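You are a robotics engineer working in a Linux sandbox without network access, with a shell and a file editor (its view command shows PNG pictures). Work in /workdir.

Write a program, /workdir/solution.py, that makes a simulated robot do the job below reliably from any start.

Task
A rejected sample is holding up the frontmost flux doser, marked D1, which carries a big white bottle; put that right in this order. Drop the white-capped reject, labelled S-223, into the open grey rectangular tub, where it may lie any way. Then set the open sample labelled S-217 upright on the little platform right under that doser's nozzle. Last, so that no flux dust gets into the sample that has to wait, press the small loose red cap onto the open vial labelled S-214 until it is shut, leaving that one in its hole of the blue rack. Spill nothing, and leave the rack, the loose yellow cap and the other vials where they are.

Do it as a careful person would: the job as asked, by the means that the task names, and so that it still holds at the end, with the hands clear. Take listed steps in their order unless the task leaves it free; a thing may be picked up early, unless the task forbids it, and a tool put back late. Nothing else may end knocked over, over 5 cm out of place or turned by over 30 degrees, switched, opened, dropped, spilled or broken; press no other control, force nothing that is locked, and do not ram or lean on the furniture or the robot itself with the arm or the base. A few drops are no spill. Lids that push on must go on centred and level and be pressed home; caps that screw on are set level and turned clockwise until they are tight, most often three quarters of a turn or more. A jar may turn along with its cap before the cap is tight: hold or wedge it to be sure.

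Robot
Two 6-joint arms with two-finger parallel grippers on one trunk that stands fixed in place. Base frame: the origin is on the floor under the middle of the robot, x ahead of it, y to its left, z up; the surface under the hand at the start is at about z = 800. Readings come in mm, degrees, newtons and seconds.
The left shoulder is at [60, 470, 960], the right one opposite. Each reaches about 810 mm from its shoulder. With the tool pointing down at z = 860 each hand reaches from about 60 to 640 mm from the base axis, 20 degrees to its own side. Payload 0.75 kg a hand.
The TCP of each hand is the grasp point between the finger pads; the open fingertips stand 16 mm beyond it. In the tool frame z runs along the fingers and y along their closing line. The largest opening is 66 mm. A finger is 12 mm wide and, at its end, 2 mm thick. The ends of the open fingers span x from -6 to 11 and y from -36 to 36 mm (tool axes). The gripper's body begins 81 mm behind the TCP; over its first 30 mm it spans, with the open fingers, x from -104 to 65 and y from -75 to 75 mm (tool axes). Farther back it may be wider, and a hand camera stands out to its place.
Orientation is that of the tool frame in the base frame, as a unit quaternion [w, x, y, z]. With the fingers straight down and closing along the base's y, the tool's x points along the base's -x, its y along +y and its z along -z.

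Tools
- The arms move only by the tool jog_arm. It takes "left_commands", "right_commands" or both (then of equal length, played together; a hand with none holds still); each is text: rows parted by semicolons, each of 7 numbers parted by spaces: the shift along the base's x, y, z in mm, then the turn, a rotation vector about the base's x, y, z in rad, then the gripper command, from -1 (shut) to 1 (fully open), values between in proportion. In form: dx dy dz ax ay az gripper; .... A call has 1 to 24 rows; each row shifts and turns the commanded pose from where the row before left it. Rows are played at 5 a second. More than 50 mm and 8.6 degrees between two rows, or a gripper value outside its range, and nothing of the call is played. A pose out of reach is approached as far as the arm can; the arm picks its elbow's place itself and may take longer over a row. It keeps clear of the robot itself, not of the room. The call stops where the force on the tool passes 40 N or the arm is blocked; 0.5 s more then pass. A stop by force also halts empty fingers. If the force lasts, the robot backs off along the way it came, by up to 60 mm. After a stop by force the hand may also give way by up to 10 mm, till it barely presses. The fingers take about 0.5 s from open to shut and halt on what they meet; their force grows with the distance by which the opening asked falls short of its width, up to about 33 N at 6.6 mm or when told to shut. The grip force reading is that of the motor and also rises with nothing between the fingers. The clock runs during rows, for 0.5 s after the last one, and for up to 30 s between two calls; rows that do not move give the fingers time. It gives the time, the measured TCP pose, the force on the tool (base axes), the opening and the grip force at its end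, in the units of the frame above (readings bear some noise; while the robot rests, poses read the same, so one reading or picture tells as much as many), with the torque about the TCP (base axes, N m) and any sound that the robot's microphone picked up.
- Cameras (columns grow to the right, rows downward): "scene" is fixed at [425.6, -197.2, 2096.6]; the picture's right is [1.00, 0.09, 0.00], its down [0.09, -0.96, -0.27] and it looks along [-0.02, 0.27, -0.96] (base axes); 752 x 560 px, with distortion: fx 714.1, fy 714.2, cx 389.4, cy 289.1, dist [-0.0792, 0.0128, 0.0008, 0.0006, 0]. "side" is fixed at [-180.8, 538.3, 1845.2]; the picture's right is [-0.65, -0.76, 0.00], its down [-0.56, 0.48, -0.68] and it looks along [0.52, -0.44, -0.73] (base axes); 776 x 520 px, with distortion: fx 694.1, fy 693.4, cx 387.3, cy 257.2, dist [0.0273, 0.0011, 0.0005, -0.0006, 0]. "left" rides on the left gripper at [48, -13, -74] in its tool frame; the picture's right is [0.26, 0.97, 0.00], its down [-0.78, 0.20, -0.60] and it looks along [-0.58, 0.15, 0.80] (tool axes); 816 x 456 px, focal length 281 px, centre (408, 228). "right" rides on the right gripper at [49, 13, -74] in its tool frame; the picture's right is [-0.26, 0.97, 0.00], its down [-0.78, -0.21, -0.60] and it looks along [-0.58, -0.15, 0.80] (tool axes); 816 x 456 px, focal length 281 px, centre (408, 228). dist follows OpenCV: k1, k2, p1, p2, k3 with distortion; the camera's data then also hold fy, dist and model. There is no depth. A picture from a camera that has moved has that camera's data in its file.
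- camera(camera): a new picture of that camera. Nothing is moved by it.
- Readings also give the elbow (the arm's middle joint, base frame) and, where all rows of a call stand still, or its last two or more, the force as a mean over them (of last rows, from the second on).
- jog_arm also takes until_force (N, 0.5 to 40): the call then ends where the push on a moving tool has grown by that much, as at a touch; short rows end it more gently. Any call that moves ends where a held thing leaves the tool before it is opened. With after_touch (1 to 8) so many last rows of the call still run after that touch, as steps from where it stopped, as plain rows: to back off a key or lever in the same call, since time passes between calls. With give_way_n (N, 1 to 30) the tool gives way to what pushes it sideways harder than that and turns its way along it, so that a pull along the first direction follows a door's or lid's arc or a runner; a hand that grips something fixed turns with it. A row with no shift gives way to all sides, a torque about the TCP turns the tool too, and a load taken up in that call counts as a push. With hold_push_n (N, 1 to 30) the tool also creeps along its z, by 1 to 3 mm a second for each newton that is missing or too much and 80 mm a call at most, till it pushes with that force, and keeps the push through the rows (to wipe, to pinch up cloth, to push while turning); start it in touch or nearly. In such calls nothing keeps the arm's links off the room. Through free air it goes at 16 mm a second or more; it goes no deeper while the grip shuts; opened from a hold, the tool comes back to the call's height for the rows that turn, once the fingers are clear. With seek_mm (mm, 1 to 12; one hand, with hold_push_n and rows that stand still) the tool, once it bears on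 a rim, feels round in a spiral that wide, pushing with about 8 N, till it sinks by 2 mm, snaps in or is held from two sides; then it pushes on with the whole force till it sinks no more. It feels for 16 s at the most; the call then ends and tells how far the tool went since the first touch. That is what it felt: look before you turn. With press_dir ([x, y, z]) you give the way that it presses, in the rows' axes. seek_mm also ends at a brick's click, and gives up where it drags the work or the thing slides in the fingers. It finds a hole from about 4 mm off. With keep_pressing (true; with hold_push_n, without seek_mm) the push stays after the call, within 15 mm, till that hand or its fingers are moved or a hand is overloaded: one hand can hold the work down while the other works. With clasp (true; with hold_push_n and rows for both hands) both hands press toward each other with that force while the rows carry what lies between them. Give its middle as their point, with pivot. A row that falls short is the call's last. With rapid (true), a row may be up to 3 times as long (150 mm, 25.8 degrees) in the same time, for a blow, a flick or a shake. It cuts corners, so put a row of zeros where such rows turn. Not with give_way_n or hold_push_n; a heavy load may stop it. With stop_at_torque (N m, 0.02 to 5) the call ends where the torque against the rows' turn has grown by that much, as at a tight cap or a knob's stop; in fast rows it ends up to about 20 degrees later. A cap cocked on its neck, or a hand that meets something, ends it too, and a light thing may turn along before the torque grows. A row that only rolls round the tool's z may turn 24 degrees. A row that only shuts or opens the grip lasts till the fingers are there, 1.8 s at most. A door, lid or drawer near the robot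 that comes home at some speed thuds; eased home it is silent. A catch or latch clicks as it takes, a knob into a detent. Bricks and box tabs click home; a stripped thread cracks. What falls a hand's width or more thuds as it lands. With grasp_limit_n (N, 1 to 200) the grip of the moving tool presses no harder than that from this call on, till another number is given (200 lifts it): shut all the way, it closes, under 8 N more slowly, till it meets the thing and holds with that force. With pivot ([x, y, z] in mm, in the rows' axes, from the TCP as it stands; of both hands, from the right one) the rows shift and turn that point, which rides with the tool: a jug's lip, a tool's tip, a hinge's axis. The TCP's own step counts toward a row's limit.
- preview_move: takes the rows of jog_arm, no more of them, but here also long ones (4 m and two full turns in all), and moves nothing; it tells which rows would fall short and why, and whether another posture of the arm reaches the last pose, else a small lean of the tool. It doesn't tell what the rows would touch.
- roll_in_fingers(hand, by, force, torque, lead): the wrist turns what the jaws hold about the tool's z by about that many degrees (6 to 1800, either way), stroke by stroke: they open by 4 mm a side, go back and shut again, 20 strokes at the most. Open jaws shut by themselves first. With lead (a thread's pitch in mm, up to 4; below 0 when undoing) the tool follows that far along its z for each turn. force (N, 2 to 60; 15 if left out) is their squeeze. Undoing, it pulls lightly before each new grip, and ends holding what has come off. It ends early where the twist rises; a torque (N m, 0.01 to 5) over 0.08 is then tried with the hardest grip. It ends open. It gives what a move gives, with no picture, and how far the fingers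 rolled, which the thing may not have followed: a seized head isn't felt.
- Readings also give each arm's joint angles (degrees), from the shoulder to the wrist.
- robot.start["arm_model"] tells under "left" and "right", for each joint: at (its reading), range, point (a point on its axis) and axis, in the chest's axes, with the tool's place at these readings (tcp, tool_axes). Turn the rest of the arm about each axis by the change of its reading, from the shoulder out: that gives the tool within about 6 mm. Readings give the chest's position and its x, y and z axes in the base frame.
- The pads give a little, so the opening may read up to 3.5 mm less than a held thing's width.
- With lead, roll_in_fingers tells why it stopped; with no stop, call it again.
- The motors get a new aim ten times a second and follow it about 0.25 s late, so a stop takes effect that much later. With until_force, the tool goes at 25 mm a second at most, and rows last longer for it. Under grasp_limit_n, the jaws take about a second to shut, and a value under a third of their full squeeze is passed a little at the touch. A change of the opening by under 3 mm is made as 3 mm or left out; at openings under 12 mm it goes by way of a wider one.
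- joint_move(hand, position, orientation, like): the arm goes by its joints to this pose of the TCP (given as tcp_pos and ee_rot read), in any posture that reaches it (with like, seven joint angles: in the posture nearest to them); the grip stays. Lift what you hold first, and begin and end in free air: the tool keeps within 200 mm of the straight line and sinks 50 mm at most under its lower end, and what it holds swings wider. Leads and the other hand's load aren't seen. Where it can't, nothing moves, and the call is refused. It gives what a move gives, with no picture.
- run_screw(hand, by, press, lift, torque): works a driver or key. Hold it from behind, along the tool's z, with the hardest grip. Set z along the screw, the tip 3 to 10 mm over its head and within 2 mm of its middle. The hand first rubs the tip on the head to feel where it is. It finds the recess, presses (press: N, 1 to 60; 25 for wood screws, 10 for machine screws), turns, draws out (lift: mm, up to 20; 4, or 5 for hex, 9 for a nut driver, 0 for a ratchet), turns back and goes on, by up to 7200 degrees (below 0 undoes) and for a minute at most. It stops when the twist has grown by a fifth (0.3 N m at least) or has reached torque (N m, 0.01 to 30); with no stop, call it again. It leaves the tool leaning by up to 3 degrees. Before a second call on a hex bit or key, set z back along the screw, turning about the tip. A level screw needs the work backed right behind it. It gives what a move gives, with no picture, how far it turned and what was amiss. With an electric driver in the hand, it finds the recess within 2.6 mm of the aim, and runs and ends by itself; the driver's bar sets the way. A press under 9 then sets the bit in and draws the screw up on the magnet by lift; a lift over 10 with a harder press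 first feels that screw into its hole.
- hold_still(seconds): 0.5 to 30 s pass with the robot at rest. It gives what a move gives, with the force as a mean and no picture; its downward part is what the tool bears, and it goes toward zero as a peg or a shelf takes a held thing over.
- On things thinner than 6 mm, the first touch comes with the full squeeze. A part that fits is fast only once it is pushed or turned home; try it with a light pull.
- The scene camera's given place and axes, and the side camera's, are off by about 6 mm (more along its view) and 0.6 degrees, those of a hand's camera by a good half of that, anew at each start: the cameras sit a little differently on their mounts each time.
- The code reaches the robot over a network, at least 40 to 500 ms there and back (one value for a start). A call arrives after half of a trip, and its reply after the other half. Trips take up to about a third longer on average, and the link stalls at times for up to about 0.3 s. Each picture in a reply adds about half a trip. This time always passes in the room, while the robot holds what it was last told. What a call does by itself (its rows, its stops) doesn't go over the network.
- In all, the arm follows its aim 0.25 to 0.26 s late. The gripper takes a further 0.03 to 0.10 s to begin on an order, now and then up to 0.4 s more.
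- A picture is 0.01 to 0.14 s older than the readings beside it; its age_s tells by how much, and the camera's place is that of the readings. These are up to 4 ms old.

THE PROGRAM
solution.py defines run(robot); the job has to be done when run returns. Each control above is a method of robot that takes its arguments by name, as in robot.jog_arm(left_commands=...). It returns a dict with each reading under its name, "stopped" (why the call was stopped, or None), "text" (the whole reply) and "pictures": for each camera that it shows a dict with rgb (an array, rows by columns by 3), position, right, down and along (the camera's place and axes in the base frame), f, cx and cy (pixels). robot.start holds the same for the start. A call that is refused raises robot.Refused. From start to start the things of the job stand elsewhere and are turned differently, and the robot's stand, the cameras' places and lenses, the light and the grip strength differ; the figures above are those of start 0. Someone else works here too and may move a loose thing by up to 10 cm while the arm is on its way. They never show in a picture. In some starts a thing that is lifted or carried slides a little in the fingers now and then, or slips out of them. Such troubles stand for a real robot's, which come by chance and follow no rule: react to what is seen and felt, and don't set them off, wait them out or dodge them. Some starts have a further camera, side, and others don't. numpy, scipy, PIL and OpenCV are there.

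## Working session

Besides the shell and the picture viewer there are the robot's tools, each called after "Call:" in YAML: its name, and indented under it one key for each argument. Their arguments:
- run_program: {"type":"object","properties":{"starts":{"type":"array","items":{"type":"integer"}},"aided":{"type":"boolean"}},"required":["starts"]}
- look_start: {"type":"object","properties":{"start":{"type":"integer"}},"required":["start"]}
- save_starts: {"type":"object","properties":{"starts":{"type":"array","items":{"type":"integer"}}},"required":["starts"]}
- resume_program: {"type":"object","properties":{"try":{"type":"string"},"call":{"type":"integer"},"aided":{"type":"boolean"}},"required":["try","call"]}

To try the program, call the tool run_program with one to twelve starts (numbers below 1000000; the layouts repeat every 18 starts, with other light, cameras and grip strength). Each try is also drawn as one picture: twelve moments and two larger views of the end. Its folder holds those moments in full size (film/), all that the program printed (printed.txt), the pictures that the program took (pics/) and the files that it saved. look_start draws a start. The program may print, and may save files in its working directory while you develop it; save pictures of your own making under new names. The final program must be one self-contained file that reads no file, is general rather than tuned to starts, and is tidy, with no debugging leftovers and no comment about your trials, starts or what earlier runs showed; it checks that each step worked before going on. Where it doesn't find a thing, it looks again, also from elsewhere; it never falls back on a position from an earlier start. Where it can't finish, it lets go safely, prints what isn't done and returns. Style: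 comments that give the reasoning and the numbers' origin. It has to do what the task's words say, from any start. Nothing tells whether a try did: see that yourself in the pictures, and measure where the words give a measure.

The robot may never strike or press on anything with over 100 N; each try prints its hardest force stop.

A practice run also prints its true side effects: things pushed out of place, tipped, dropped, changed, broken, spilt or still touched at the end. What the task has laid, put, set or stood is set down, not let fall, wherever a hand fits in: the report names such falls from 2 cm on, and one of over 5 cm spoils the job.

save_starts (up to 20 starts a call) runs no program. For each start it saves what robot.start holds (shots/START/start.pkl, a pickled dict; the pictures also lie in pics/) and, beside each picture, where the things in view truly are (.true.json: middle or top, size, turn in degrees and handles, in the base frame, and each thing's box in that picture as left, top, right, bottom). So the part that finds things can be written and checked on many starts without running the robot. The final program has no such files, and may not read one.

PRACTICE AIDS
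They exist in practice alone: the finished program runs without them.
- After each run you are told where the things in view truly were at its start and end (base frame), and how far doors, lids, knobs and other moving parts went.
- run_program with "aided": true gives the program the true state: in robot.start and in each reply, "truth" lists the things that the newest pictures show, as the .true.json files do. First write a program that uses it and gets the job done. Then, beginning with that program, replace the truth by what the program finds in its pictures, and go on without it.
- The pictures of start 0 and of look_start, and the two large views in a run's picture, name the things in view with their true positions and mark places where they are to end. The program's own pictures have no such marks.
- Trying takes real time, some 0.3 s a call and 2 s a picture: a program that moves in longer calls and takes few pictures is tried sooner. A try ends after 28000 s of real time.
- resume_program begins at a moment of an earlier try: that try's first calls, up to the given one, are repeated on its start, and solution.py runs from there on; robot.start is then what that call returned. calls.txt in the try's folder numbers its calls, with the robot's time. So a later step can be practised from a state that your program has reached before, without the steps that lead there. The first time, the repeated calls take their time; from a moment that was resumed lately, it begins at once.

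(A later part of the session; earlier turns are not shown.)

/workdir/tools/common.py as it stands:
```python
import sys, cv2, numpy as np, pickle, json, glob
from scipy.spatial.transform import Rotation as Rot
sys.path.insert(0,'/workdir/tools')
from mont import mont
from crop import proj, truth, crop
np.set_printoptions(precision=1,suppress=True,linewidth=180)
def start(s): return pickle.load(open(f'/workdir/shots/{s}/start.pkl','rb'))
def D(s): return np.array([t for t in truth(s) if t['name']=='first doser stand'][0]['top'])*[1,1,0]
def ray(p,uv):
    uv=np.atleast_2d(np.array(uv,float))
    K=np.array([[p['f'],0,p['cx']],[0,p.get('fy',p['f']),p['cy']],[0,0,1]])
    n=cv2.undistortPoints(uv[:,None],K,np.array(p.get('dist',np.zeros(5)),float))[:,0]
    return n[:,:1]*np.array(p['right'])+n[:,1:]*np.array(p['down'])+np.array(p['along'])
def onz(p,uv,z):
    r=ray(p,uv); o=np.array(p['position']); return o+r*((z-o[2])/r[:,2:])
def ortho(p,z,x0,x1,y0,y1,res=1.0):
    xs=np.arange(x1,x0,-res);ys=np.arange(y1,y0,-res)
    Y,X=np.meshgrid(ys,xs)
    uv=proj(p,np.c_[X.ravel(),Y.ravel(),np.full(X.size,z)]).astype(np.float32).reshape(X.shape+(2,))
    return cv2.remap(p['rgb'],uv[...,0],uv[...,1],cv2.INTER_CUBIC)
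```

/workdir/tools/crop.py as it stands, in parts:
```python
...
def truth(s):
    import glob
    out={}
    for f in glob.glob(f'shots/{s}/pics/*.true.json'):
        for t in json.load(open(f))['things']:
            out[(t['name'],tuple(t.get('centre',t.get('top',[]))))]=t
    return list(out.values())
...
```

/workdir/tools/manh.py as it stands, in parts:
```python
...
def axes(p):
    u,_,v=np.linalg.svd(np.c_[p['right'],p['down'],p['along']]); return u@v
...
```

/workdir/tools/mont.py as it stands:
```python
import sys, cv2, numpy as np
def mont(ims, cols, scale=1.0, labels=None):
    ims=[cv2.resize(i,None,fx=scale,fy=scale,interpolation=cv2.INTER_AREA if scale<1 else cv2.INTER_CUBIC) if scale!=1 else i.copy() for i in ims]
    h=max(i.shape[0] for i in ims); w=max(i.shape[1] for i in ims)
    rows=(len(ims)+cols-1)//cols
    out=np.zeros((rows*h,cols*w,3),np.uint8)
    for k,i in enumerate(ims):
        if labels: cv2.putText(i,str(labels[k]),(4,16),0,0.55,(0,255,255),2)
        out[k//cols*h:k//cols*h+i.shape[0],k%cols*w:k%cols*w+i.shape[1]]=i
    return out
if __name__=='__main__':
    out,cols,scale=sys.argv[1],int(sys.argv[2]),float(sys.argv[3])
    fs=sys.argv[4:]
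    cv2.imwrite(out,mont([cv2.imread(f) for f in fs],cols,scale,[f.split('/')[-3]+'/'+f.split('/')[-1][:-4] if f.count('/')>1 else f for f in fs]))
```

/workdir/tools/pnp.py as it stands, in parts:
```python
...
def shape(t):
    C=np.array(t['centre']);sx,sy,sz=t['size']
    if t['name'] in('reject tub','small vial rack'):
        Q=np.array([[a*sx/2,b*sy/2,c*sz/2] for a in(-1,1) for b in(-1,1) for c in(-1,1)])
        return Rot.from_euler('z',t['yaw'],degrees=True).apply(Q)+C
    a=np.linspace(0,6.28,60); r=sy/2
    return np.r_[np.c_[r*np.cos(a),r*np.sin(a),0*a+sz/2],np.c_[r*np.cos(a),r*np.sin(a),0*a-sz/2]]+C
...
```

View /workdir/view/a.png

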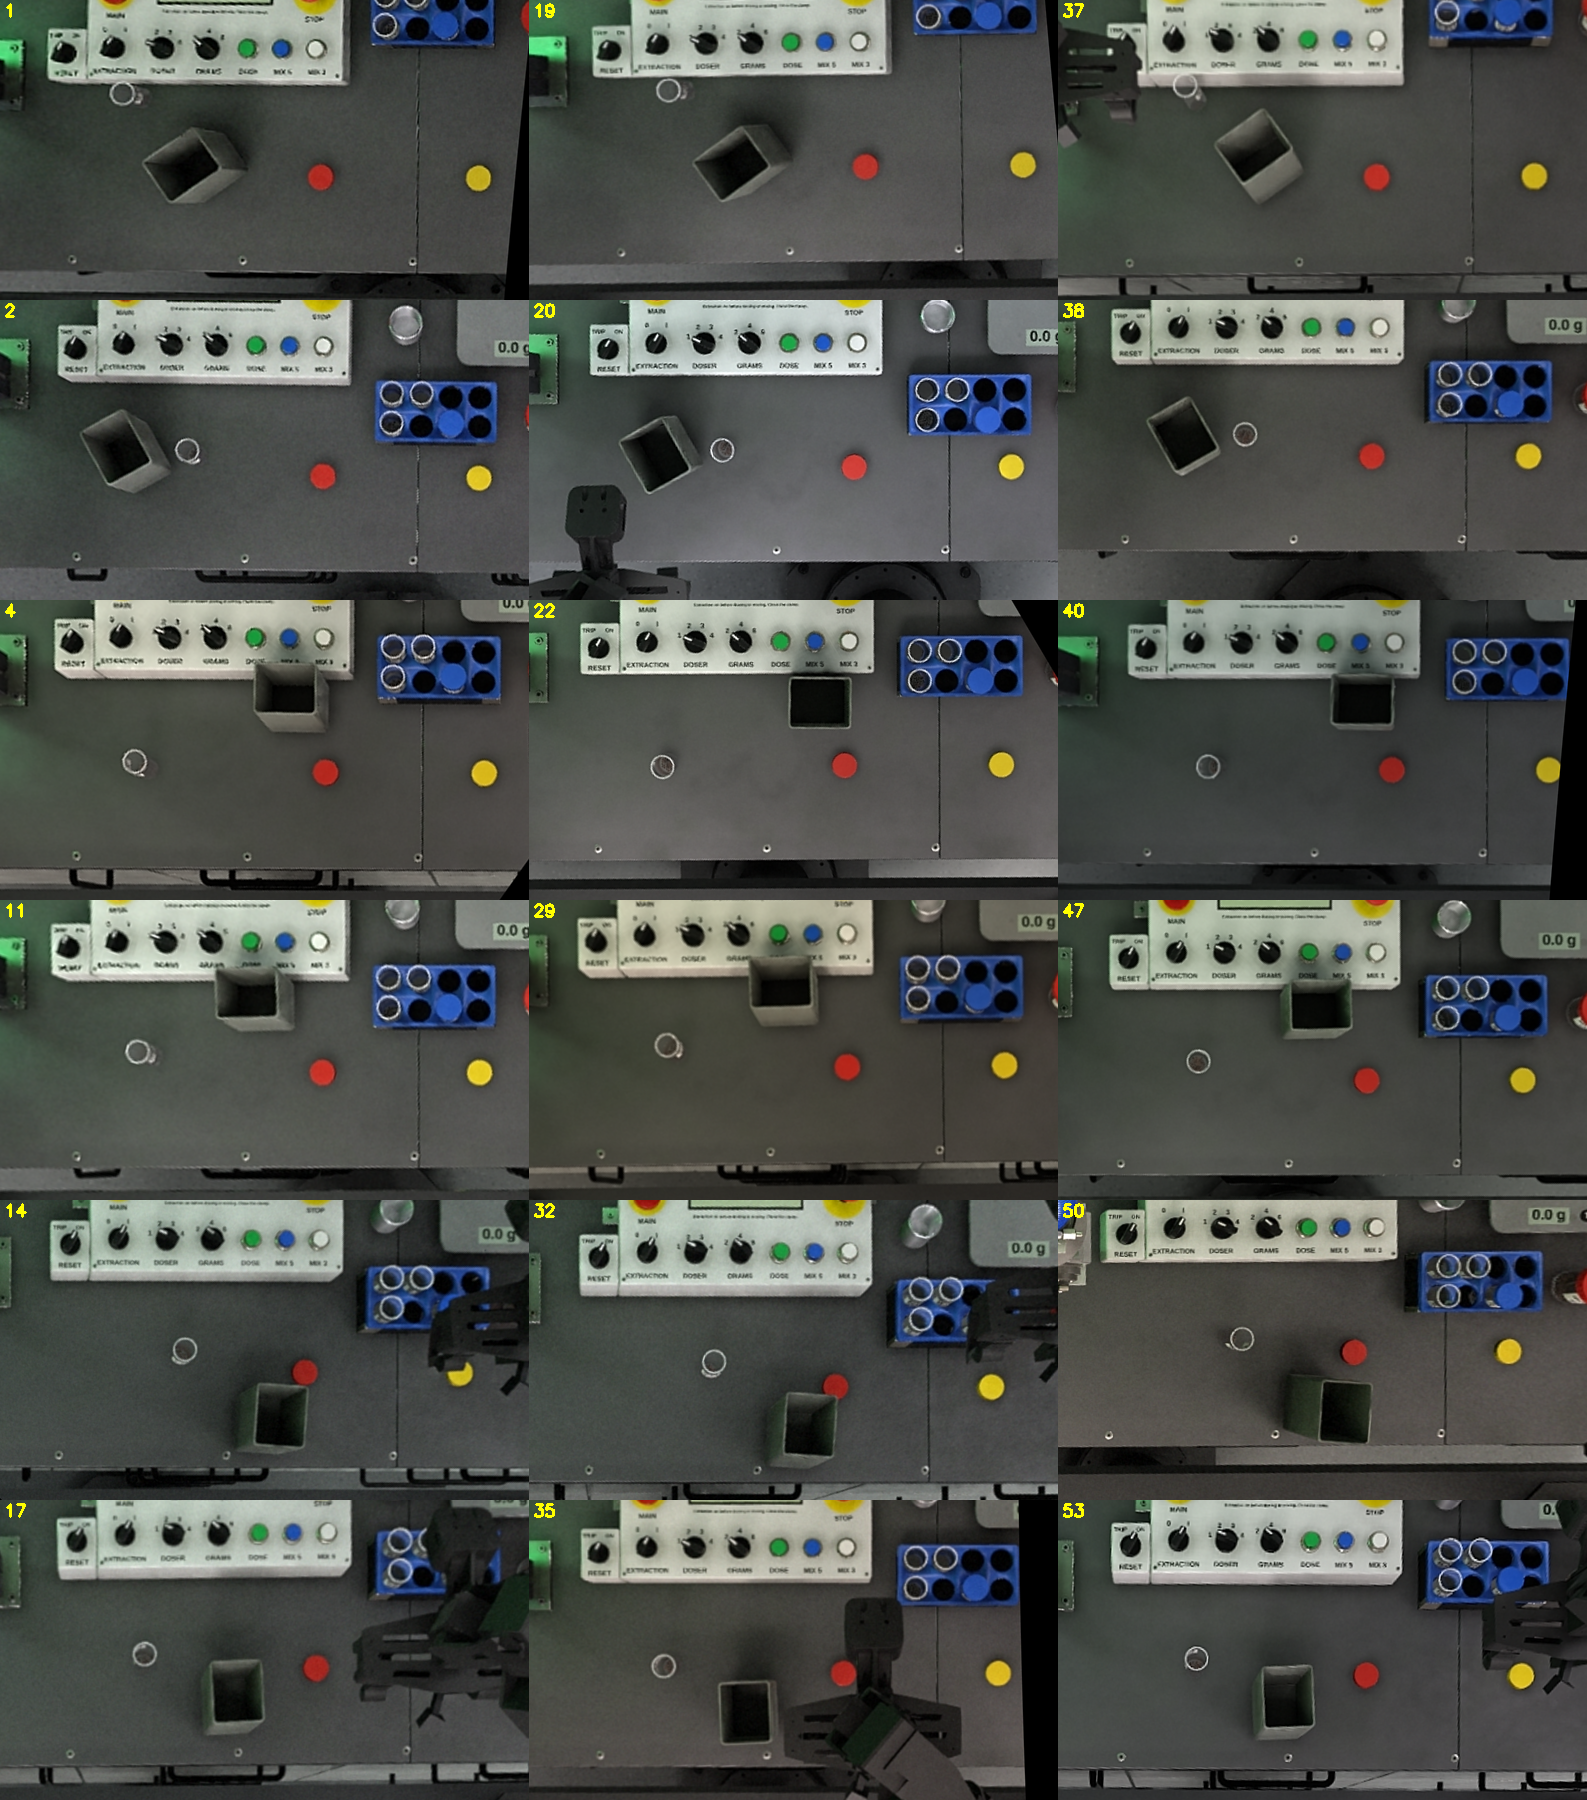

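```bash
cd /workdir; mkdir -p src; cat > src/a_geom.py <<'E'
import numpy as np
import cv2
from scipy.spatial.transform import Rotation

# ---------------------------------------------------------------------------
# Sizes of the things, in mm. Heights are above the floor.
# ---------------------------------------------------------------------------
BENCH_Z = 800.0
VIAL_R, VIAL_H = 15.5, 62.0
CAP_R, CAP_H = 18.1, 8.0
TUB_L, TUB_W, TUB_H = 85.0, 70.0, 112.0
RACK_L, RACK_W, RACK_H, RACK_PITCH, RACK_FLOOR = 174.0, 86.0, 43.0, 42.0, 4.0
SEAT_Z, CUP_TOP, CUP_R, NOZZLE_TIP = 995.0, 1011.0, 24.0, 1083.0

UP = np.array([0.0, 0.0, 1.0])


def about(axis, angle):
    """Rotation matrices about x, y or z (0, 1, 2) for one angle or an array of angles."""
    angle = np.asarray(angle, float)
    i, j = (axis + 1) % 3, (axis + 2) % 3
    m = np.zeros(angle.shape + (3, 3))
    m[..., axis, axis] = 1
    m[..., i, i] = m[..., j, j] = np.cos(angle)
    m[..., j, i] = np.sin(angle)
    m[..., i, j] = -np.sin(angle)
    return m


def heading(degrees):
    """The level unit vector of that compass direction (0 is ahead, 90 is left)."""
    a = np.radians(degrees)
    return np.stack([np.cos(a), np.sin(a), np.zeros_like(a)], -1)


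def bearing(vector):
    return float(np.degrees(np.arctan2(vector[1], vector[0])))


def at_height(point, z):
    return np.array([point[0], point[1], z], float)


def apart(a, b):
    """Distance on the level."""
    return float(np.hypot(a[0] - b[0], a[1] - b[1]))


def grid(*axes):
    return np.stack(np.meshgrid(*axes, indexing="ij"), -1).reshape(-1, len(axes)).astype(float)


def span(half, step):
    n = int(half / step)
    return np.arange(-n, n + 1) * float(step)
E
cat > src/b_see.py <<'E'


# ---------------------------------------------------------------------------
# Pictures, and outlines that are fitted to them
# ---------------------------------------------------------------------------
class Picture:
    def __init__(self, data):
        self.rgb = np.asarray(data["rgb"])
        self.pos = np.array(data["position"], float)
        u, _, v = np.linalg.svd(np.c_[data["right"], data["down"], data["along"]])
        self.axes = u @ v
        self.focal = np.array([data["f"], data.get("fy", data["f"])], float)
        self.centre = np.array([data["cx"], data["cy"]], float)
        self.dist = np.array(data.get("dist", np.zeros(5)), float)
        soft = cv2.GaussianBlur(self.rgb.astype(np.float32), (0, 0), 0.7)
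        r, g, b = np.moveaxis(soft, 2, 0)
        # Logarithms and ratios do not change with the exposure. The added
        # constants keep the grain of nearly black parts from looking like edges.
        self.layers = {
            "grey": np.log(soft.mean(2) + 25),
            "red": (r - np.maximum(g, b)) / (r + 30),
            "green": (g - np.maximum(r, b)) / (g + 30),
            "blue": (b - np.maximum(r, g)) / (b + 30),
            "yellow": (np.minimum(r, g) - b) / (np.maximum(r, g) + 30),
        }

    def project(self, points):
        c = (np.asarray(points) - self.pos) @ self.axes
        xy = c[..., :2] / np.maximum(c[..., 2:], 1.0)
        if self.dist.any():
            k1, k2, p1, p2, k3 = self.dist
            x, y = np.clip(xy[..., 0], -1.2, 1.2), np.clip(xy[..., 1], -1.2, 1.2)
            rr = x * x + y * y
            k = 1 + rr * (k1 + rr * (k2 + rr * k3))
            xy = np.stack([x * k + 2 * p1 * x * y + p2 * (rr + 2 * x * x),
                           y * k + 2 * p2 * x * y + p1 * (rr + 2 * y * y)], -1)
        return xy * self.focal + self.centre

    def rays(self, pixels):
        xy = (np.asarray(pixels, float).reshape(-1, 1, 2) - self.centre) / self.focal
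        xy = cv2.undistortPoints(xy, np.eye(3), self.dist)[:, 0]
        return np.c_[xy, np.ones(len(xy))] @ self.axes.T

    def on_plane(self, pixels, z):
        rays = self.rays(pixels)
        return self.pos + rays * ((z - self.pos[2]) / np.minimum(rays[:, 2:], -1e-3))

    def mm_per_pixel(self, point):
        return float(np.linalg.norm(point - self.pos) / self.focal[0])

    def sample(self, layer, pixels):
        """Values of a layer at these pixels; NaN outside the picture."""
        flat = np.asarray(pixels, np.float32).reshape(-1, 2)
        n = len(flat)
        flat = np.pad(flat, ((0, -n % 1024), (0, 0))).reshape(-1, 1024, 2)  # remap limits a side's length
        out = cv2.remap(self.layers[layer], flat, None, cv2.INTER_LINEAR, borderValue=np.nan)
        return out.ravel()[:n].reshape(np.shape(pixels)[:-1])

    def blobs(self, layer, least, z):
        """(middle, diameter) of each patch of a colour, taken to lie level at height z."""
        mask = (self.layers[layer] > least).astype(np.uint8)
        found = []
        for contour in cv2.findContours(mask, cv2.RETR_EXTERNAL, cv2.CHAIN_APPROX_NONE)[0]:
            if len(contour) < 10:
                continue
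            hull = self.on_plane(cv2.convexHull(contour), z)
            m = cv2.moments(hull[:, :2].astype(np.float32))
            if m["m00"] > 20:
                middle = np.array([m["m10"] / m["m00"], m["m01"] / m["m00"], z])
                found.append((middle, 2 * np.sqrt(m["m00"] / np.pi) + self.mm_per_pixel(middle)))
        return found

    def true_turn(self, bench_yaw):
        """The turn that takes the camera's axes as read to its true ones, or None.

        Nearly all straight edges of the machine run along the bench's three axes, so
        the plane through the camera and such an edge contains one of those axes.
        """
        grey = np.sqrt(cv2.cvtColor(self.rgb, cv2.COLOR_RGB2GRAY) / 255.0)
        lines = cv2.createLineSegmentDetector().detect((grey * 255).astype(np.uint8))[0]
        if lines is None:
            return None
        lines = lines[:, 0]
        length = np.linalg.norm(lines[:, 2:] - lines[:, :2], axis=1)
        lines, length = lines[length > 18], length[length > 18]
        if len(lines) < 20:
            return None
        bench = about(2, np.radians(bench_yaw))
        normals = np.cross(self.rays(lines[:, :2]), self.rays(lines[:, 2:])) @ bench
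        normals /= np.linalg.norm(normals, axis=1, keepdims=True)
        noise = np.hypot(0.45 / length, 0.002)  # half a pixel over the edge's length
        steps = np.radians(span(7.5, 1.25))
        turns = Rotation.from_rotvec(grid(steps, steps, steps)).as_matrix()
        misfit = np.abs(turns @ normals.T).min(1)
        votes = np.exp(-0.5 * (misfit / np.hypot(noise, 0.012)) ** 2) @ np.minimum(length, 80)
        turn = turns[votes.argmax()]
        for slack in (0.012, 0.008, 0.004, 0.002, 0, 0):
            n = normals @ turn.T
            axis = np.abs(n).argmin(1)
            error, slope = n[np.arange(len(n)), axis], np.cross(n, np.eye(3)[axis])
            sigma = np.hypot(noise, slack)
            weighted = slope.T / (sigma * (1 + (error / sigma / 1.5) ** 2)) ** 2
            information = weighted @ slope + np.eye(3) * 400
            turn = Rotation.from_rotvec(-np.linalg.solve(information, weighted @ error)).as_matrix() @ turn
        if np.sqrt(np.diag(np.linalg.inv(information))).max() > np.radians(0.6):
            return None
        return bench @ turn @ bench.T


# Kinds of edge: brighter inside than outside, a thin bright line, or a step either way.
STEP, RIDGE, EITHER = 0, 1, 2


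class Outline:
    """Points on a thing's edges, from its origin, each with the direction out of the thing."""

    def __init__(self, layer="grey", full=0.25):
        self.layer, self.full = layer, full  # full: the contrast of a clear edge
        self.points, self.along, self.out = np.zeros((3, 0, 3))
        self.kind = np.zeros(0, int)

    def add(self, points, along, out, kind):
        self.points = np.r_[self.points, points]
        self.along = np.r_[self.along, np.broadcast_to(along, points.shape)]
        self.out = np.r_[self.out, np.broadcast_to(out, points.shape)]
        self.kind = np.r_[self.kind, np.full(len(points), kind)]
        return self

    def line(self, a, b, out, n, kind=STEP):
        a, b = np.array(a, float), np.array(b, float)
        points = a + (b - a) * (np.arange(n)[:, None] + 0.5) / n
        return self.add(points, (b - a) / np.linalg.norm(b - a), out, kind)

    def arc(self, radius, z, n, kind=STEP, middle=0.0, half=180.0, out=None):
        angles = middle + half * ((np.arange(n) + 0.5) * 2 / n - 1)
        radial = heading(angles)
        return self.add(radial * radius + UP * z, heading(angles + 90), radial if out is None else out, kind)

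    def flanks(self, radius, z0, z1, n, eye, kind=STEP):
        """Both sides of an upright cylinder as seen from eye (given from the origin)."""
        half = np.degrees(np.arccos(min(radius / max(np.hypot(eye[0], eye[1]), 1e-6), 1)))
        for out in heading(bearing(eye) + np.array([-half, half])):
            self.line(out * radius + UP * z0, out * radius + UP * z1, out, n, kind)
        return self

    def pixels(self, picture, place):
        """The points in the picture, and the unit normals there that point outward."""
        points = self.points + place
        uv = picture.project(points)
        tangent = picture.project(points + self.along * 0.2) - uv
        normal = tangent[:, ::-1] * [1, -1]
        normal /= np.linalg.norm(normal, axis=1, keepdims=True) + 1e-12
        outward = ((picture.project(points + self.out * 0.2) - uv) * normal).sum(1, keepdims=True)
        return uv, np.where(outward < 0, -normal, normal)

    def response(self, picture, uv, normal, width):
        """Edge contrast at the pixels uv (..., points, 2), sampled width pixels to each side."""
        inner = picture.sample(self.layer, uv - normal * width)
        outer = picture.sample(self.layer, uv + normal * width)
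        value = np.where(self.kind == EITHER, np.abs(inner - outer), inner - outer)
        if (self.kind == RIDGE).any():
            ridge = 2 * picture.sample(self.layer, uv) - inner - outer - np.abs(inner - outer) / 2
            value = np.where(self.kind == RIDGE, ridge, value)
        return np.nan_to_num(value) / self.full

    def scores(self, picture, places, width=1.8):
        """For each place, the share of the outline that the picture shows there."""
        normal = self.pixels(picture, places.mean(0))[1]
        parts = []
        for chunk in np.array_split(places, len(places) // 4000 + 1):
            uv = picture.project(chunk[:, None] + self.points)
            parts.append(np.clip(self.response(picture, uv, normal, width), -0.5, 1).mean(1))
        return np.concatenate(parts)

    def refine(self, picture, place, free=np.eye(3), reach=(4, 3, 2, 1.5), width=1.5):
        """Shift the outline along the free directions onto the nearest edges.

        Returns the place and the share of the points that then lie on an edge.
        """
        place = np.array(place, float)
        for pixels in reach:
            uv, normal = self.pixels(picture, place)
            offsets = span(pixels, 0.25)
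            value = self.response(picture, uv + offsets[:, None, None] * normal, normal, width)
            best = (value * (1 - 0.3 * (offsets[:, None] / pixels) ** 2)).argmax(0)
            near = np.abs(offsets[:, None] - offsets[best]) <= 0.75
            best = np.where(near, value, -np.inf).argmax(0)
            error, strength = offsets[best], np.clip(value[best, np.arange(len(best))], 0, 1)
            slope = np.stack([((picture.project(self.points + place + d) - uv) * normal).sum(1) for d in free], 1)
            shift = np.zeros(len(free))
            for scale in (pixels, pixels / 2, 0.8, 0.6):
                weight = strength / (1 + ((error - slope @ shift) / scale) ** 2) ** 2
                shift = np.linalg.solve((slope.T * weight) @ slope + np.eye(len(free)) * 0.02, (slope.T * weight) @ error)
            place += shift @ free
        return place, float(np.mean(strength * (np.abs(error - slope @ shift) < 1.2)))


def peaks(places, scores, spacing, count):
    """The best places that lie at least spacing apart, as (score, place)."""
    found, scores = [], scores.copy()
    for _ in range(count):
        k = scores.argmax()
        found.append((float(scores[k]), places[k]))
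        scores[np.linalg.norm(places[:, :2] - places[k, :2], axis=1) < spacing] = -1
    return found
E
cat > src/c_find.py <<'E'


# ---------------------------------------------------------------------------
# Finding the things
# ---------------------------------------------------------------------------
# The machine's own frame has its origin on the floor under D1's nozzle, x away from the
# operator, y to the left. Its fixed parts were measured by triangulation from many views.
# Marks on the control panel: (colour, x, y, z, diameter).
PANEL_MARKS = [("yellow", -96.5, -389.8, 851.0, 59.0), ("red", -96.2, -389.8, 878.0, 38.0),
               ("red", -97.7, -108.9, 856.0, 36.0), ("green", -177.2, -297.3, 856.6, 21.0),
               ("blue", -177.3, -345.6, 856.8, 21.0)]
# Boxes round the fixed parts: (x0, x1, y0, y1, top) for those that stand on the bench,
# (x0, x1, y0, y1, bottom, top) for the others.
PANEL_BOX = (-222, -56, -428, -70, 853)
FIXED_BOXES = [
    PANEL_BOX, (-222, -150, -72, -15, 853),               # panel and its reset box
    (-205, -72, -412, -22, 884),                          # its knobs and buttons
    (-262, -160, 45, 175, 811), (-262, -182, 66, 160, 1100),  # mixer: foot, column with leads
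    (-270, -174, 52, 170, 1090, 1110),                    # mixer: top plate
    (-290, -180, 62, 235, 1110, 1290),                    # mixer: head
    (-275, -178, 80, 470, 1290, 1700),                    # dust hood, hose and bracket
    (20, 190, 25, 130, 1500), (-29, 25, -28, 75, 975, 1012),  # doser: column, platform with cup
    (-29, 29, -29, 29, 1132, 1235), (-38, 38, -38, 60, 1232, 1300),  # doser: barrel, green block
    (-75, 75, -75, 75, 1300, 1650),                       # doser: bottle
    (75, 160, -40, 75, 975, 1650),                        # the second doser
    (-70, 1200, -1500, 600, 1480, 1900),                  # the hood over the machine
]


class Machine:
    """Where the machine stands in the robot's frame."""

    def __init__(self, origin, yaw):
        self.origin, self.yaw = at_height(origin, 0), yaw
        self.turn = about(2, np.radians(yaw))

    def to_world(self, points):
        return np.asarray(points, float) @ self.turn.T + self.origin

    def to_own(self, points):
        return (np.asarray(points, float) - self.origin) @ self.turn

    def free_bench(self, places, margin):
        """Which places lie on the bench in front of or beside the panel and the mixer."""
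        x, y, _ = self.to_own(places).T
        free = (x > -520) & (x < -40) & (y > -850) & (y < 150)
        for x0, x1, y0, y1, *_ in FIXED_BOXES[:4]:
            free &= (x < x0 - margin) | (x > x1 + margin) | (y < y0 - margin) | (y > y1 + margin)
        return free


def find_machine(picture):
    """Lay the pattern of the panel's coloured marks over the picture's coloured patches."""
    seen = [[p for p, d in picture.blobs(colour, 0.28, z) if 0.7 * size < d < 1.35 * size]
            for colour, _, _, z, size in PANEL_MARKS]
    model = np.array([complex(x, y) for _, x, y, _, _ in PANEL_MARKS])
    marks = [(k, complex(p[0], p[1])) for k, patches in enumerate(seen) for p in patches]
    best = []
    for i, a in marks:
        for j, b in marks:
            wanted = model[j] - model[i]
            if i >= j or abs(wanted) < 80 or abs(abs(b - a) - abs(wanted)) > 8:
                continue
            turn = np.exp(1j * np.angle((b - a) / wanted))
            agree = {k: p for k, p in marks if abs(a + (model[k] - model[i]) * turn - p) < 8}
            if len(agree) > len(best) and turn.real > 0:
                best = list(agree.items())
    if len(best) < 4:
        return None
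    own, found = model[[k for k, _ in best]], np.array([p for _, p in best])
    yaw = np.angle(np.vdot(own - own.mean(), found - found.mean()))
    origin = found.mean() - own.mean() * np.exp(1j * yaw)
    return Machine((origin.real, origin.imag), float(np.degrees(yaw)))


def rim_outline(n=32):
    """An open vial's rim shows as a thin bright ring in the middle of its wall."""
    return Outline(full=0.3).arc(VIAL_R - 0.6, 0, n, RIDGE)


def tub_outline(yaw):
    """The tub's rim is a thin line that is lighter than the tub's inside."""
    outline = Outline(full=0.2)
    for side in range(4):
        out, along = heading(yaw + 90 * side), heading(yaw + 90 * side + 90)
        far, half = (TUB_L / 2, TUB_W / 2)[::1 if side % 2 == 0 else -1]
        outline.line(out * (far - 1.2) - along * (half - 6), out * (far - 1.2) + along * (half - 6), out, 9, RIDGE)
    return outline


def find_tub(picture, places):
    """(score, middle of the opening, yaw) of the tub among these places at its rim's height."""
    # Its inside is in deep shade: try the rim only where something dark shows in the opening.
    shade = picture.sample("grey", picture.project(places[:, None] + grid(span(20, 20), span(20, 20), [0])))
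    places = places[np.sort(shade, axis=1)[:, 1] < np.median(picture.layers["grey"]) - 0.35]
    if len(places) == 0:
        return 0.0, None, 0.0
    width = max(1.6, 3.5 / picture.mm_per_pixel(places.mean(0)))
    tried = [peak + (yaw,) for yaw in range(0, 180, 5)
             for peak in peaks(places, tub_outline(yaw).scores(picture, places, width), 30, 2)]
    best = (0.0, None, 0.0)
    for _, place, coarse in sorted(tried, key=lambda t: -t[0])[:8]:
        near = place + grid(span(3, 1), span(3, 1), [0])
        for yaw in coarse + span(3, 1.5):
            score, place = peaks(near, tub_outline(yaw).scores(picture, near, width), 1, 1)[0]
            if score > best[0]:
                best = (score, place, float(yaw))
    return best


def find_rims(picture, places, count):
    """(score, middle) of the likeliest rims of open vials among these places."""
    width = max(1.8, 2.5 / picture.mm_per_pixel(places.mean(0)))
    found = []
    for _, place in peaks(places, rim_outline(16).scores(picture, places, width), 15, 3 * count):
        near = place + grid(span(2, 0.5), span(2, 0.5), [0])
        found.append(peaks(near, rim_outline().scores(picture, near, width), 1, 1)[0])
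    return sorted(found, key=lambda f: -f[0])[:count]
E
cat > tools/build.py <<'E'
import glob,sys,re
final='final' in sys.argv
fs=sorted(glob.glob('/workdir/src/[a-y]_*.py'))+([] if final else sorted(glob.glob('/workdir/src/z_*.py')))
t=''.join(open(f).read() for f in fs)
if final: t=''.join(l for l in t.splitlines(True) if '# DBG' not in l)
open('/workdir/solution.py','w').write(t)
E
python3 tools/build.py; cat > /tmp/t.py <<'E'
import sys,time; sys.path.insert(0,'/workdir/tools'); sys.path.insert(0,'/workdir')
from common import *
from solution import *
for s in range(58):
    P=Picture(start(s)['pictures']['scene']);t0=time.time()
    m=find_machine(P)
    if m is None: print(s,'NO PANEL',[[ (m_.round(),round(d)) for m_,d in P.blobs(c,.28,z)] for c,_,_,z,_ in PANEL_MARKS[:2]]); continue
    T=truth(s);tub=[t for t in T if t['name']=='reject tub'][0];v=[t for t in T if t['name']=='sample vial' and t['centre'][2]==831][0]
    pl=m.to_world(grid(np.arange(-520,-40,3),np.arange(-850,150,3),[912]));pl=pl[m.free_bench(pl,25)]
    sc,c,yaw=find_tub(P,pl);t1=time.time()
    pl=m.to_world(grid(np.arange(-520,-40,2),np.arange(-430,150,2),[862]));pl=pl[m.free_bench(pl,10)]
    r=find_rims(P,pl,3)
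    print(s,(m.origin-D(s))[:2],'%.1f'%m.yaw,'tub %.2f'%sc,(m.to_own(c)-tub['centre']+D(s))[:2],'%.0f'%((yaw-m.yaw-tub['yaw']+90)%180-90),'vial',np.array([x[0] for x in r])*10,(m.to_own(r[0][1])-v['centre']+D(s))[:2],'%.1f %.1f'%(t1-t0,time.time()-t1))
E
python3 /tmp/t.py
```

```text
0 [  7.3 -15.2] -0.2 tub 1.00 [-2. -2.] -2 vial [10.   3.7  3.3] [-1. -2.] 1.7 0.2
1 [-5.7 11.6] -0.7 tub 0.94 [-2. -1.] -1 vial [9.4 4.4 3.3] [0.5 1.5] 1.8 0.1
2 [ 0.3 -1.8] -1.0 tub 0.99 [-1. -3.] 2 vial [9.5 3.2 3.1] [ 1.5 -2. ] 1.2 0.1
3 [  0.9 -24.6] 0.1 tub 1.00 [-3.  2.] -1 vial [10.   3.4  3.2] [-1.5  1. ] 1.3 0.1
4 [10.2  0.7] -0.6 tub 0.76 [-3. -1.] 0 vial [9.9 3.9 3.6] [-2. -1.] 1.2 0.1
5 [14.6 -6.3] -0.7 tub 1.00 [-4. -1.] -1 vial [10.   3.5  3.4] [-2.5  0. ] 1.8 0.2
6 [21.8 -9.4] 0.1 tub 0.91 [-5.  1.] 0 vial [9.9 3.  2.6] [-3.   1.5] 0.6 0.1
7 [-2.8 -4.4] -0.9 tub 1.00 [-2. -1.] -1 vial [9.9 3.6 3.1] [-0.5  0.5] 0.5 0.1
8 [ 7.8 -0.1] -0.9 tub 1.00 [-2. -3.] -1 vial [9.  3.3 2.9] [-1.5 -0.5] 0.7 0.1
9 [11.8  4. ] -0.8 tub 1.00 [-3. -2.] 1 vial [9.5 3.6 3.4] [-4. -2.] 0.4 0.1
10 [9.5 4.3] -0.2 tub 1.00 [-3. -1.] 0 vial [10.   4.   3.5] [-2. -1.] 0.7 0.1
11 [2.5 7.8] -0.3 tub 0.77 [-2.  0.] 1 vial [10.   4.1  3.7] [-2.  -0.5] 0.9 0.1
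12 [-4.3 21.9] -0.1 tub 0.99 [-2. -5.] -0 vial [10.   4.4  4.1] [-1.  -3.5] 0.5 0.1
13 [1.7 9.8] -0.3 tub 1.00 [-1. -2.] -0 vial [10.   4.2  3.9] [-1.5 -1.5] 1.4 0.1
14 [7.9 2.6] -0.6 tub 0.99 [-1. -2.] 2 vial [9.6 3.7 3.1] [-1.  -1.5] 1.6 0.1
15 [  2.7 -10.4] -1.0 tub 1.00 [ 1. -2.] 0 vial [9.2 3.4 3.4] [ 2.5 -2. ] 0.6 0.1
16 [ 5.2 -0.5] -0.1 tub 1.00 [-2. -1.] -0 vial [10.   3.9  3.4] [-1. -2.] 0.6 0.1
17 [11.6 -4.1] 0.4 tub 1.00 [-3.  1.] 1 vial [9.9 4.3 3.1] [-1.5  0.5] 1.1 0.1
18 [-2.   3.3] 0.2 tub 1.00 [-2. -1.] -3 vial [9.9 4.1 3.7] [-2.  -0.5] 1.1 0.1
19 [-3.9 -5.2] 0.6 tub 1.00 [-3. -1.] -1 vial [10.   3.2  2.9] [-2.  -0.5] 1.1 0.1
20 [-1.7 -5.5] 0.0 tub 1.00 [-2. -1.] -1 vial [10.   3.7  3. ] [-0.5 -1. ] 1.6 0.1
21 [1.8 8.2] -0.1 tub 1.00 [-2. -1.] -1 vial [10.   3.1  2.8] [-2.5  0.5] 1.3 0.1
22 [0. 6.] 0.1 tub 1.00 [-1.  0.] -2 vial [10.   3.8  3. ] [-1.5 -0.5] 1.1 0.1
23 [ 6.4 11.4] -0.5 tub 0.96 [-2. -4.] -0 vial [9.9 4.4 3.7] [ 0.5 -4. ] 0.5 0.1
24 [ 8.9 -1.7] -0.0 tub 1.00 [-4. -1.] -1 vial [10.   3.9  3.3] [-2. -1.] 1.0 0.1
25 [-9.5 -6.2] -0.7 tub 1.00 [-0. -3.] 0 vial [10.   3.7  3. ] [ 0.  -2.5] 1.7 0.1
26 [12.9 -7.5] 0.0 tub 0.99 [-5.  0.] -1 vial [8.4 3.4 3.2] [-2.5  1. ] 0.5 0.1
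27 [18.5  1.9] -0.4 tub 0.99 [-1. -2.] -0 vial [9.8 3.3 3.1] [-0.5 -3.5] 0.5 0.1
28 [-3.  12.4] -0.6 tub 1.00 [-0. -1.] -1 vial [10.   3.6  3.5] [-0.5 -1. ] 1.0 0.1
29 [10.6 10.7] 0.3 tub 0.70 [-3. -1.] 2 vial [9.6 3.3 2.9] [-2.  -1.5] 0.6 0.1
30 [ -8.2 -13.6] -0.9 tub 1.00 [-1. -1.] -1 vial [10.   3.5  3.1] [-0.5 -1. ] 0.7 0.1
31 [ 1.4 12.8] -0.4 tub 1.00 [-1. -2.] 1 vial [9.9 2.9 2.6] [-0.5 -1.5] 1.5 0.1
32 [-11.7   4.1] -0.3 tub 0.98 [ 1. -3.] 1 vial [10.   3.8  3. ] [ 0.5 -2. ] 1.3 0.1
33 [ 4.4 -7.2] -0.5 tub 1.00 [-1.  1.] -1 vial [10.   3.7  3.5] [-0.5 -1. ] 1.2 0.1
34 [6.5 5.2] -0.3 tub 1.00 [-1. -1.] -0 vial [10.   3.8  3.6] [ 0.5 -2. ] 0.9 0.1
35 [-7.1  8.7] -0.2 tub 1.00 [ 1. -1.] -0 vial [10.   4.5  3.2] [ 0.5 -2.5] 1.6 0.1
36 [-0.5  5.5] -0.1 tub 1.00 [ 1. -3.] 1 vial [10.   2.9  2.5] [ 1.  -3.5] 0.9 0.1
37 [5.  8.7] -0.0 tub 0.99 [-4. -1.] 0 vial [6.9 3.5 2.9] [-1.  1.] 0.6 0.1
38 [21.3  2.5] -0.2 tub 1.00 [-3. -2.] 1 vial [10.   3.4  3.3] [-1.  -0.5] 1.2 0.1
39 [-5.4 -1.7] 0.1 tub 1.00 [-1.  0.] -1 vial [10.   3.4  3.1] [-1. -1.] 1.4 0.1
40 [ -0.6 -17.5] -0.1 tub 0.95 [-2.  1.] -0 vial [10.   3.5  3.4] [-0.5 -1. ] 0.8 0.1
41 [13.3  5.5] -0.4 tub 1.00 [-2. -2.] -1 vial [10.   3.4  3.4] [-1.5 -1.5] 0.9 0.1
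42 [-9.  -3.1] -0.6 tub 0.90 [-1. -1.] -0 vial [9.8 3.5 2.9] [ 1.5 -1.5] 0.6 0.1
43 [-5.3  3.3] -0.5 tub 1.00 [ 0. -3.] -1 vial [10.   3.2  3. ] [-1. -2.] 1.6 0.1
44 [-4.8  2.9] -0.3 tub 1.00 [-3. -1.] 1 vial [9.6 3.9 3.6] [-2.5  0.5] 0.6 0.1
45 [ 2.8 -7. ] -0.6 tub 0.99 [-2. -0.] 1 vial [9.8 4.  3.9] [-1.5  0.5] 0.8 0.1
46 [ 0.2 -9.5] 0.6 tub 1.00 [-1. -1.] -1 vial [10.   3.2  3.1] [-1.  -0.5] 1.0 0.1
47 [-14.3   6.1] -0.1 tub 0.89 [-0.  1.] 1 vial [10.   3.2  3. ] [ 0.5 -2. ] 1.1 0.1
48 [-7.8 -1.6] 0.3 tub 1.00 [ 2. -3.] -1 vial [10.   3.6  3.5] [ 0.5 -2.5] 0.6 0.1
49 [-0.2 -1.2] -0.0 tub 1.00 [-3. -0.] 0 vial [10.   4.8  3.2] [-2.  1.] 1.1 0.1
50 [19.7  6.3] 0.0 tub 0.89 [ 1. -0.] -1 vial [10.   3.5  2.9] [-0.5 -0.5] 1.8 0.1
51 [-4.2  5.4] -0.2 tub 1.00 [-2. -1.] -1 vial [10.   3.2  2.9] [-2. -1.] 0.9 0.1
52 [5.8 5.6] -0.9 tub 1.00 [-2. -1.] 0 vial [9.4 3.1 3.1] [-2. -3.] 0.5 0.1
53 [5.1 1.5] -0.5 tub 0.99 [-0. -1.] 0 vial [9.9 4.4 3.6] [ 1.5 -1.5] 1.5 0.1
54 [ 9.5 -0.3] 0.1 tub 0.99 [-4. -1.] 0 vial [10.   2.9  2.6] [-2. -2.] 0.7 0.1
55 [22.6 -6.5] -0.1 tub 1.00 [-4.  1.] -1 vial [9.4 3.8 3.6] [-1.5  0.5] 1.5 0.1
56 [-7.   3.4] -0.1 tub 0.93 [-1. -3.] 1 vial [9.7 3.1 2.9] [ 1.5 -1.5] 1.2 0.1
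57 [-0.8 -2.3] -1.1 tub 1.00 [-1. -1.] -0 vial [10.   3.8  3.1] [-1. -1.] 1.6 0.1
```

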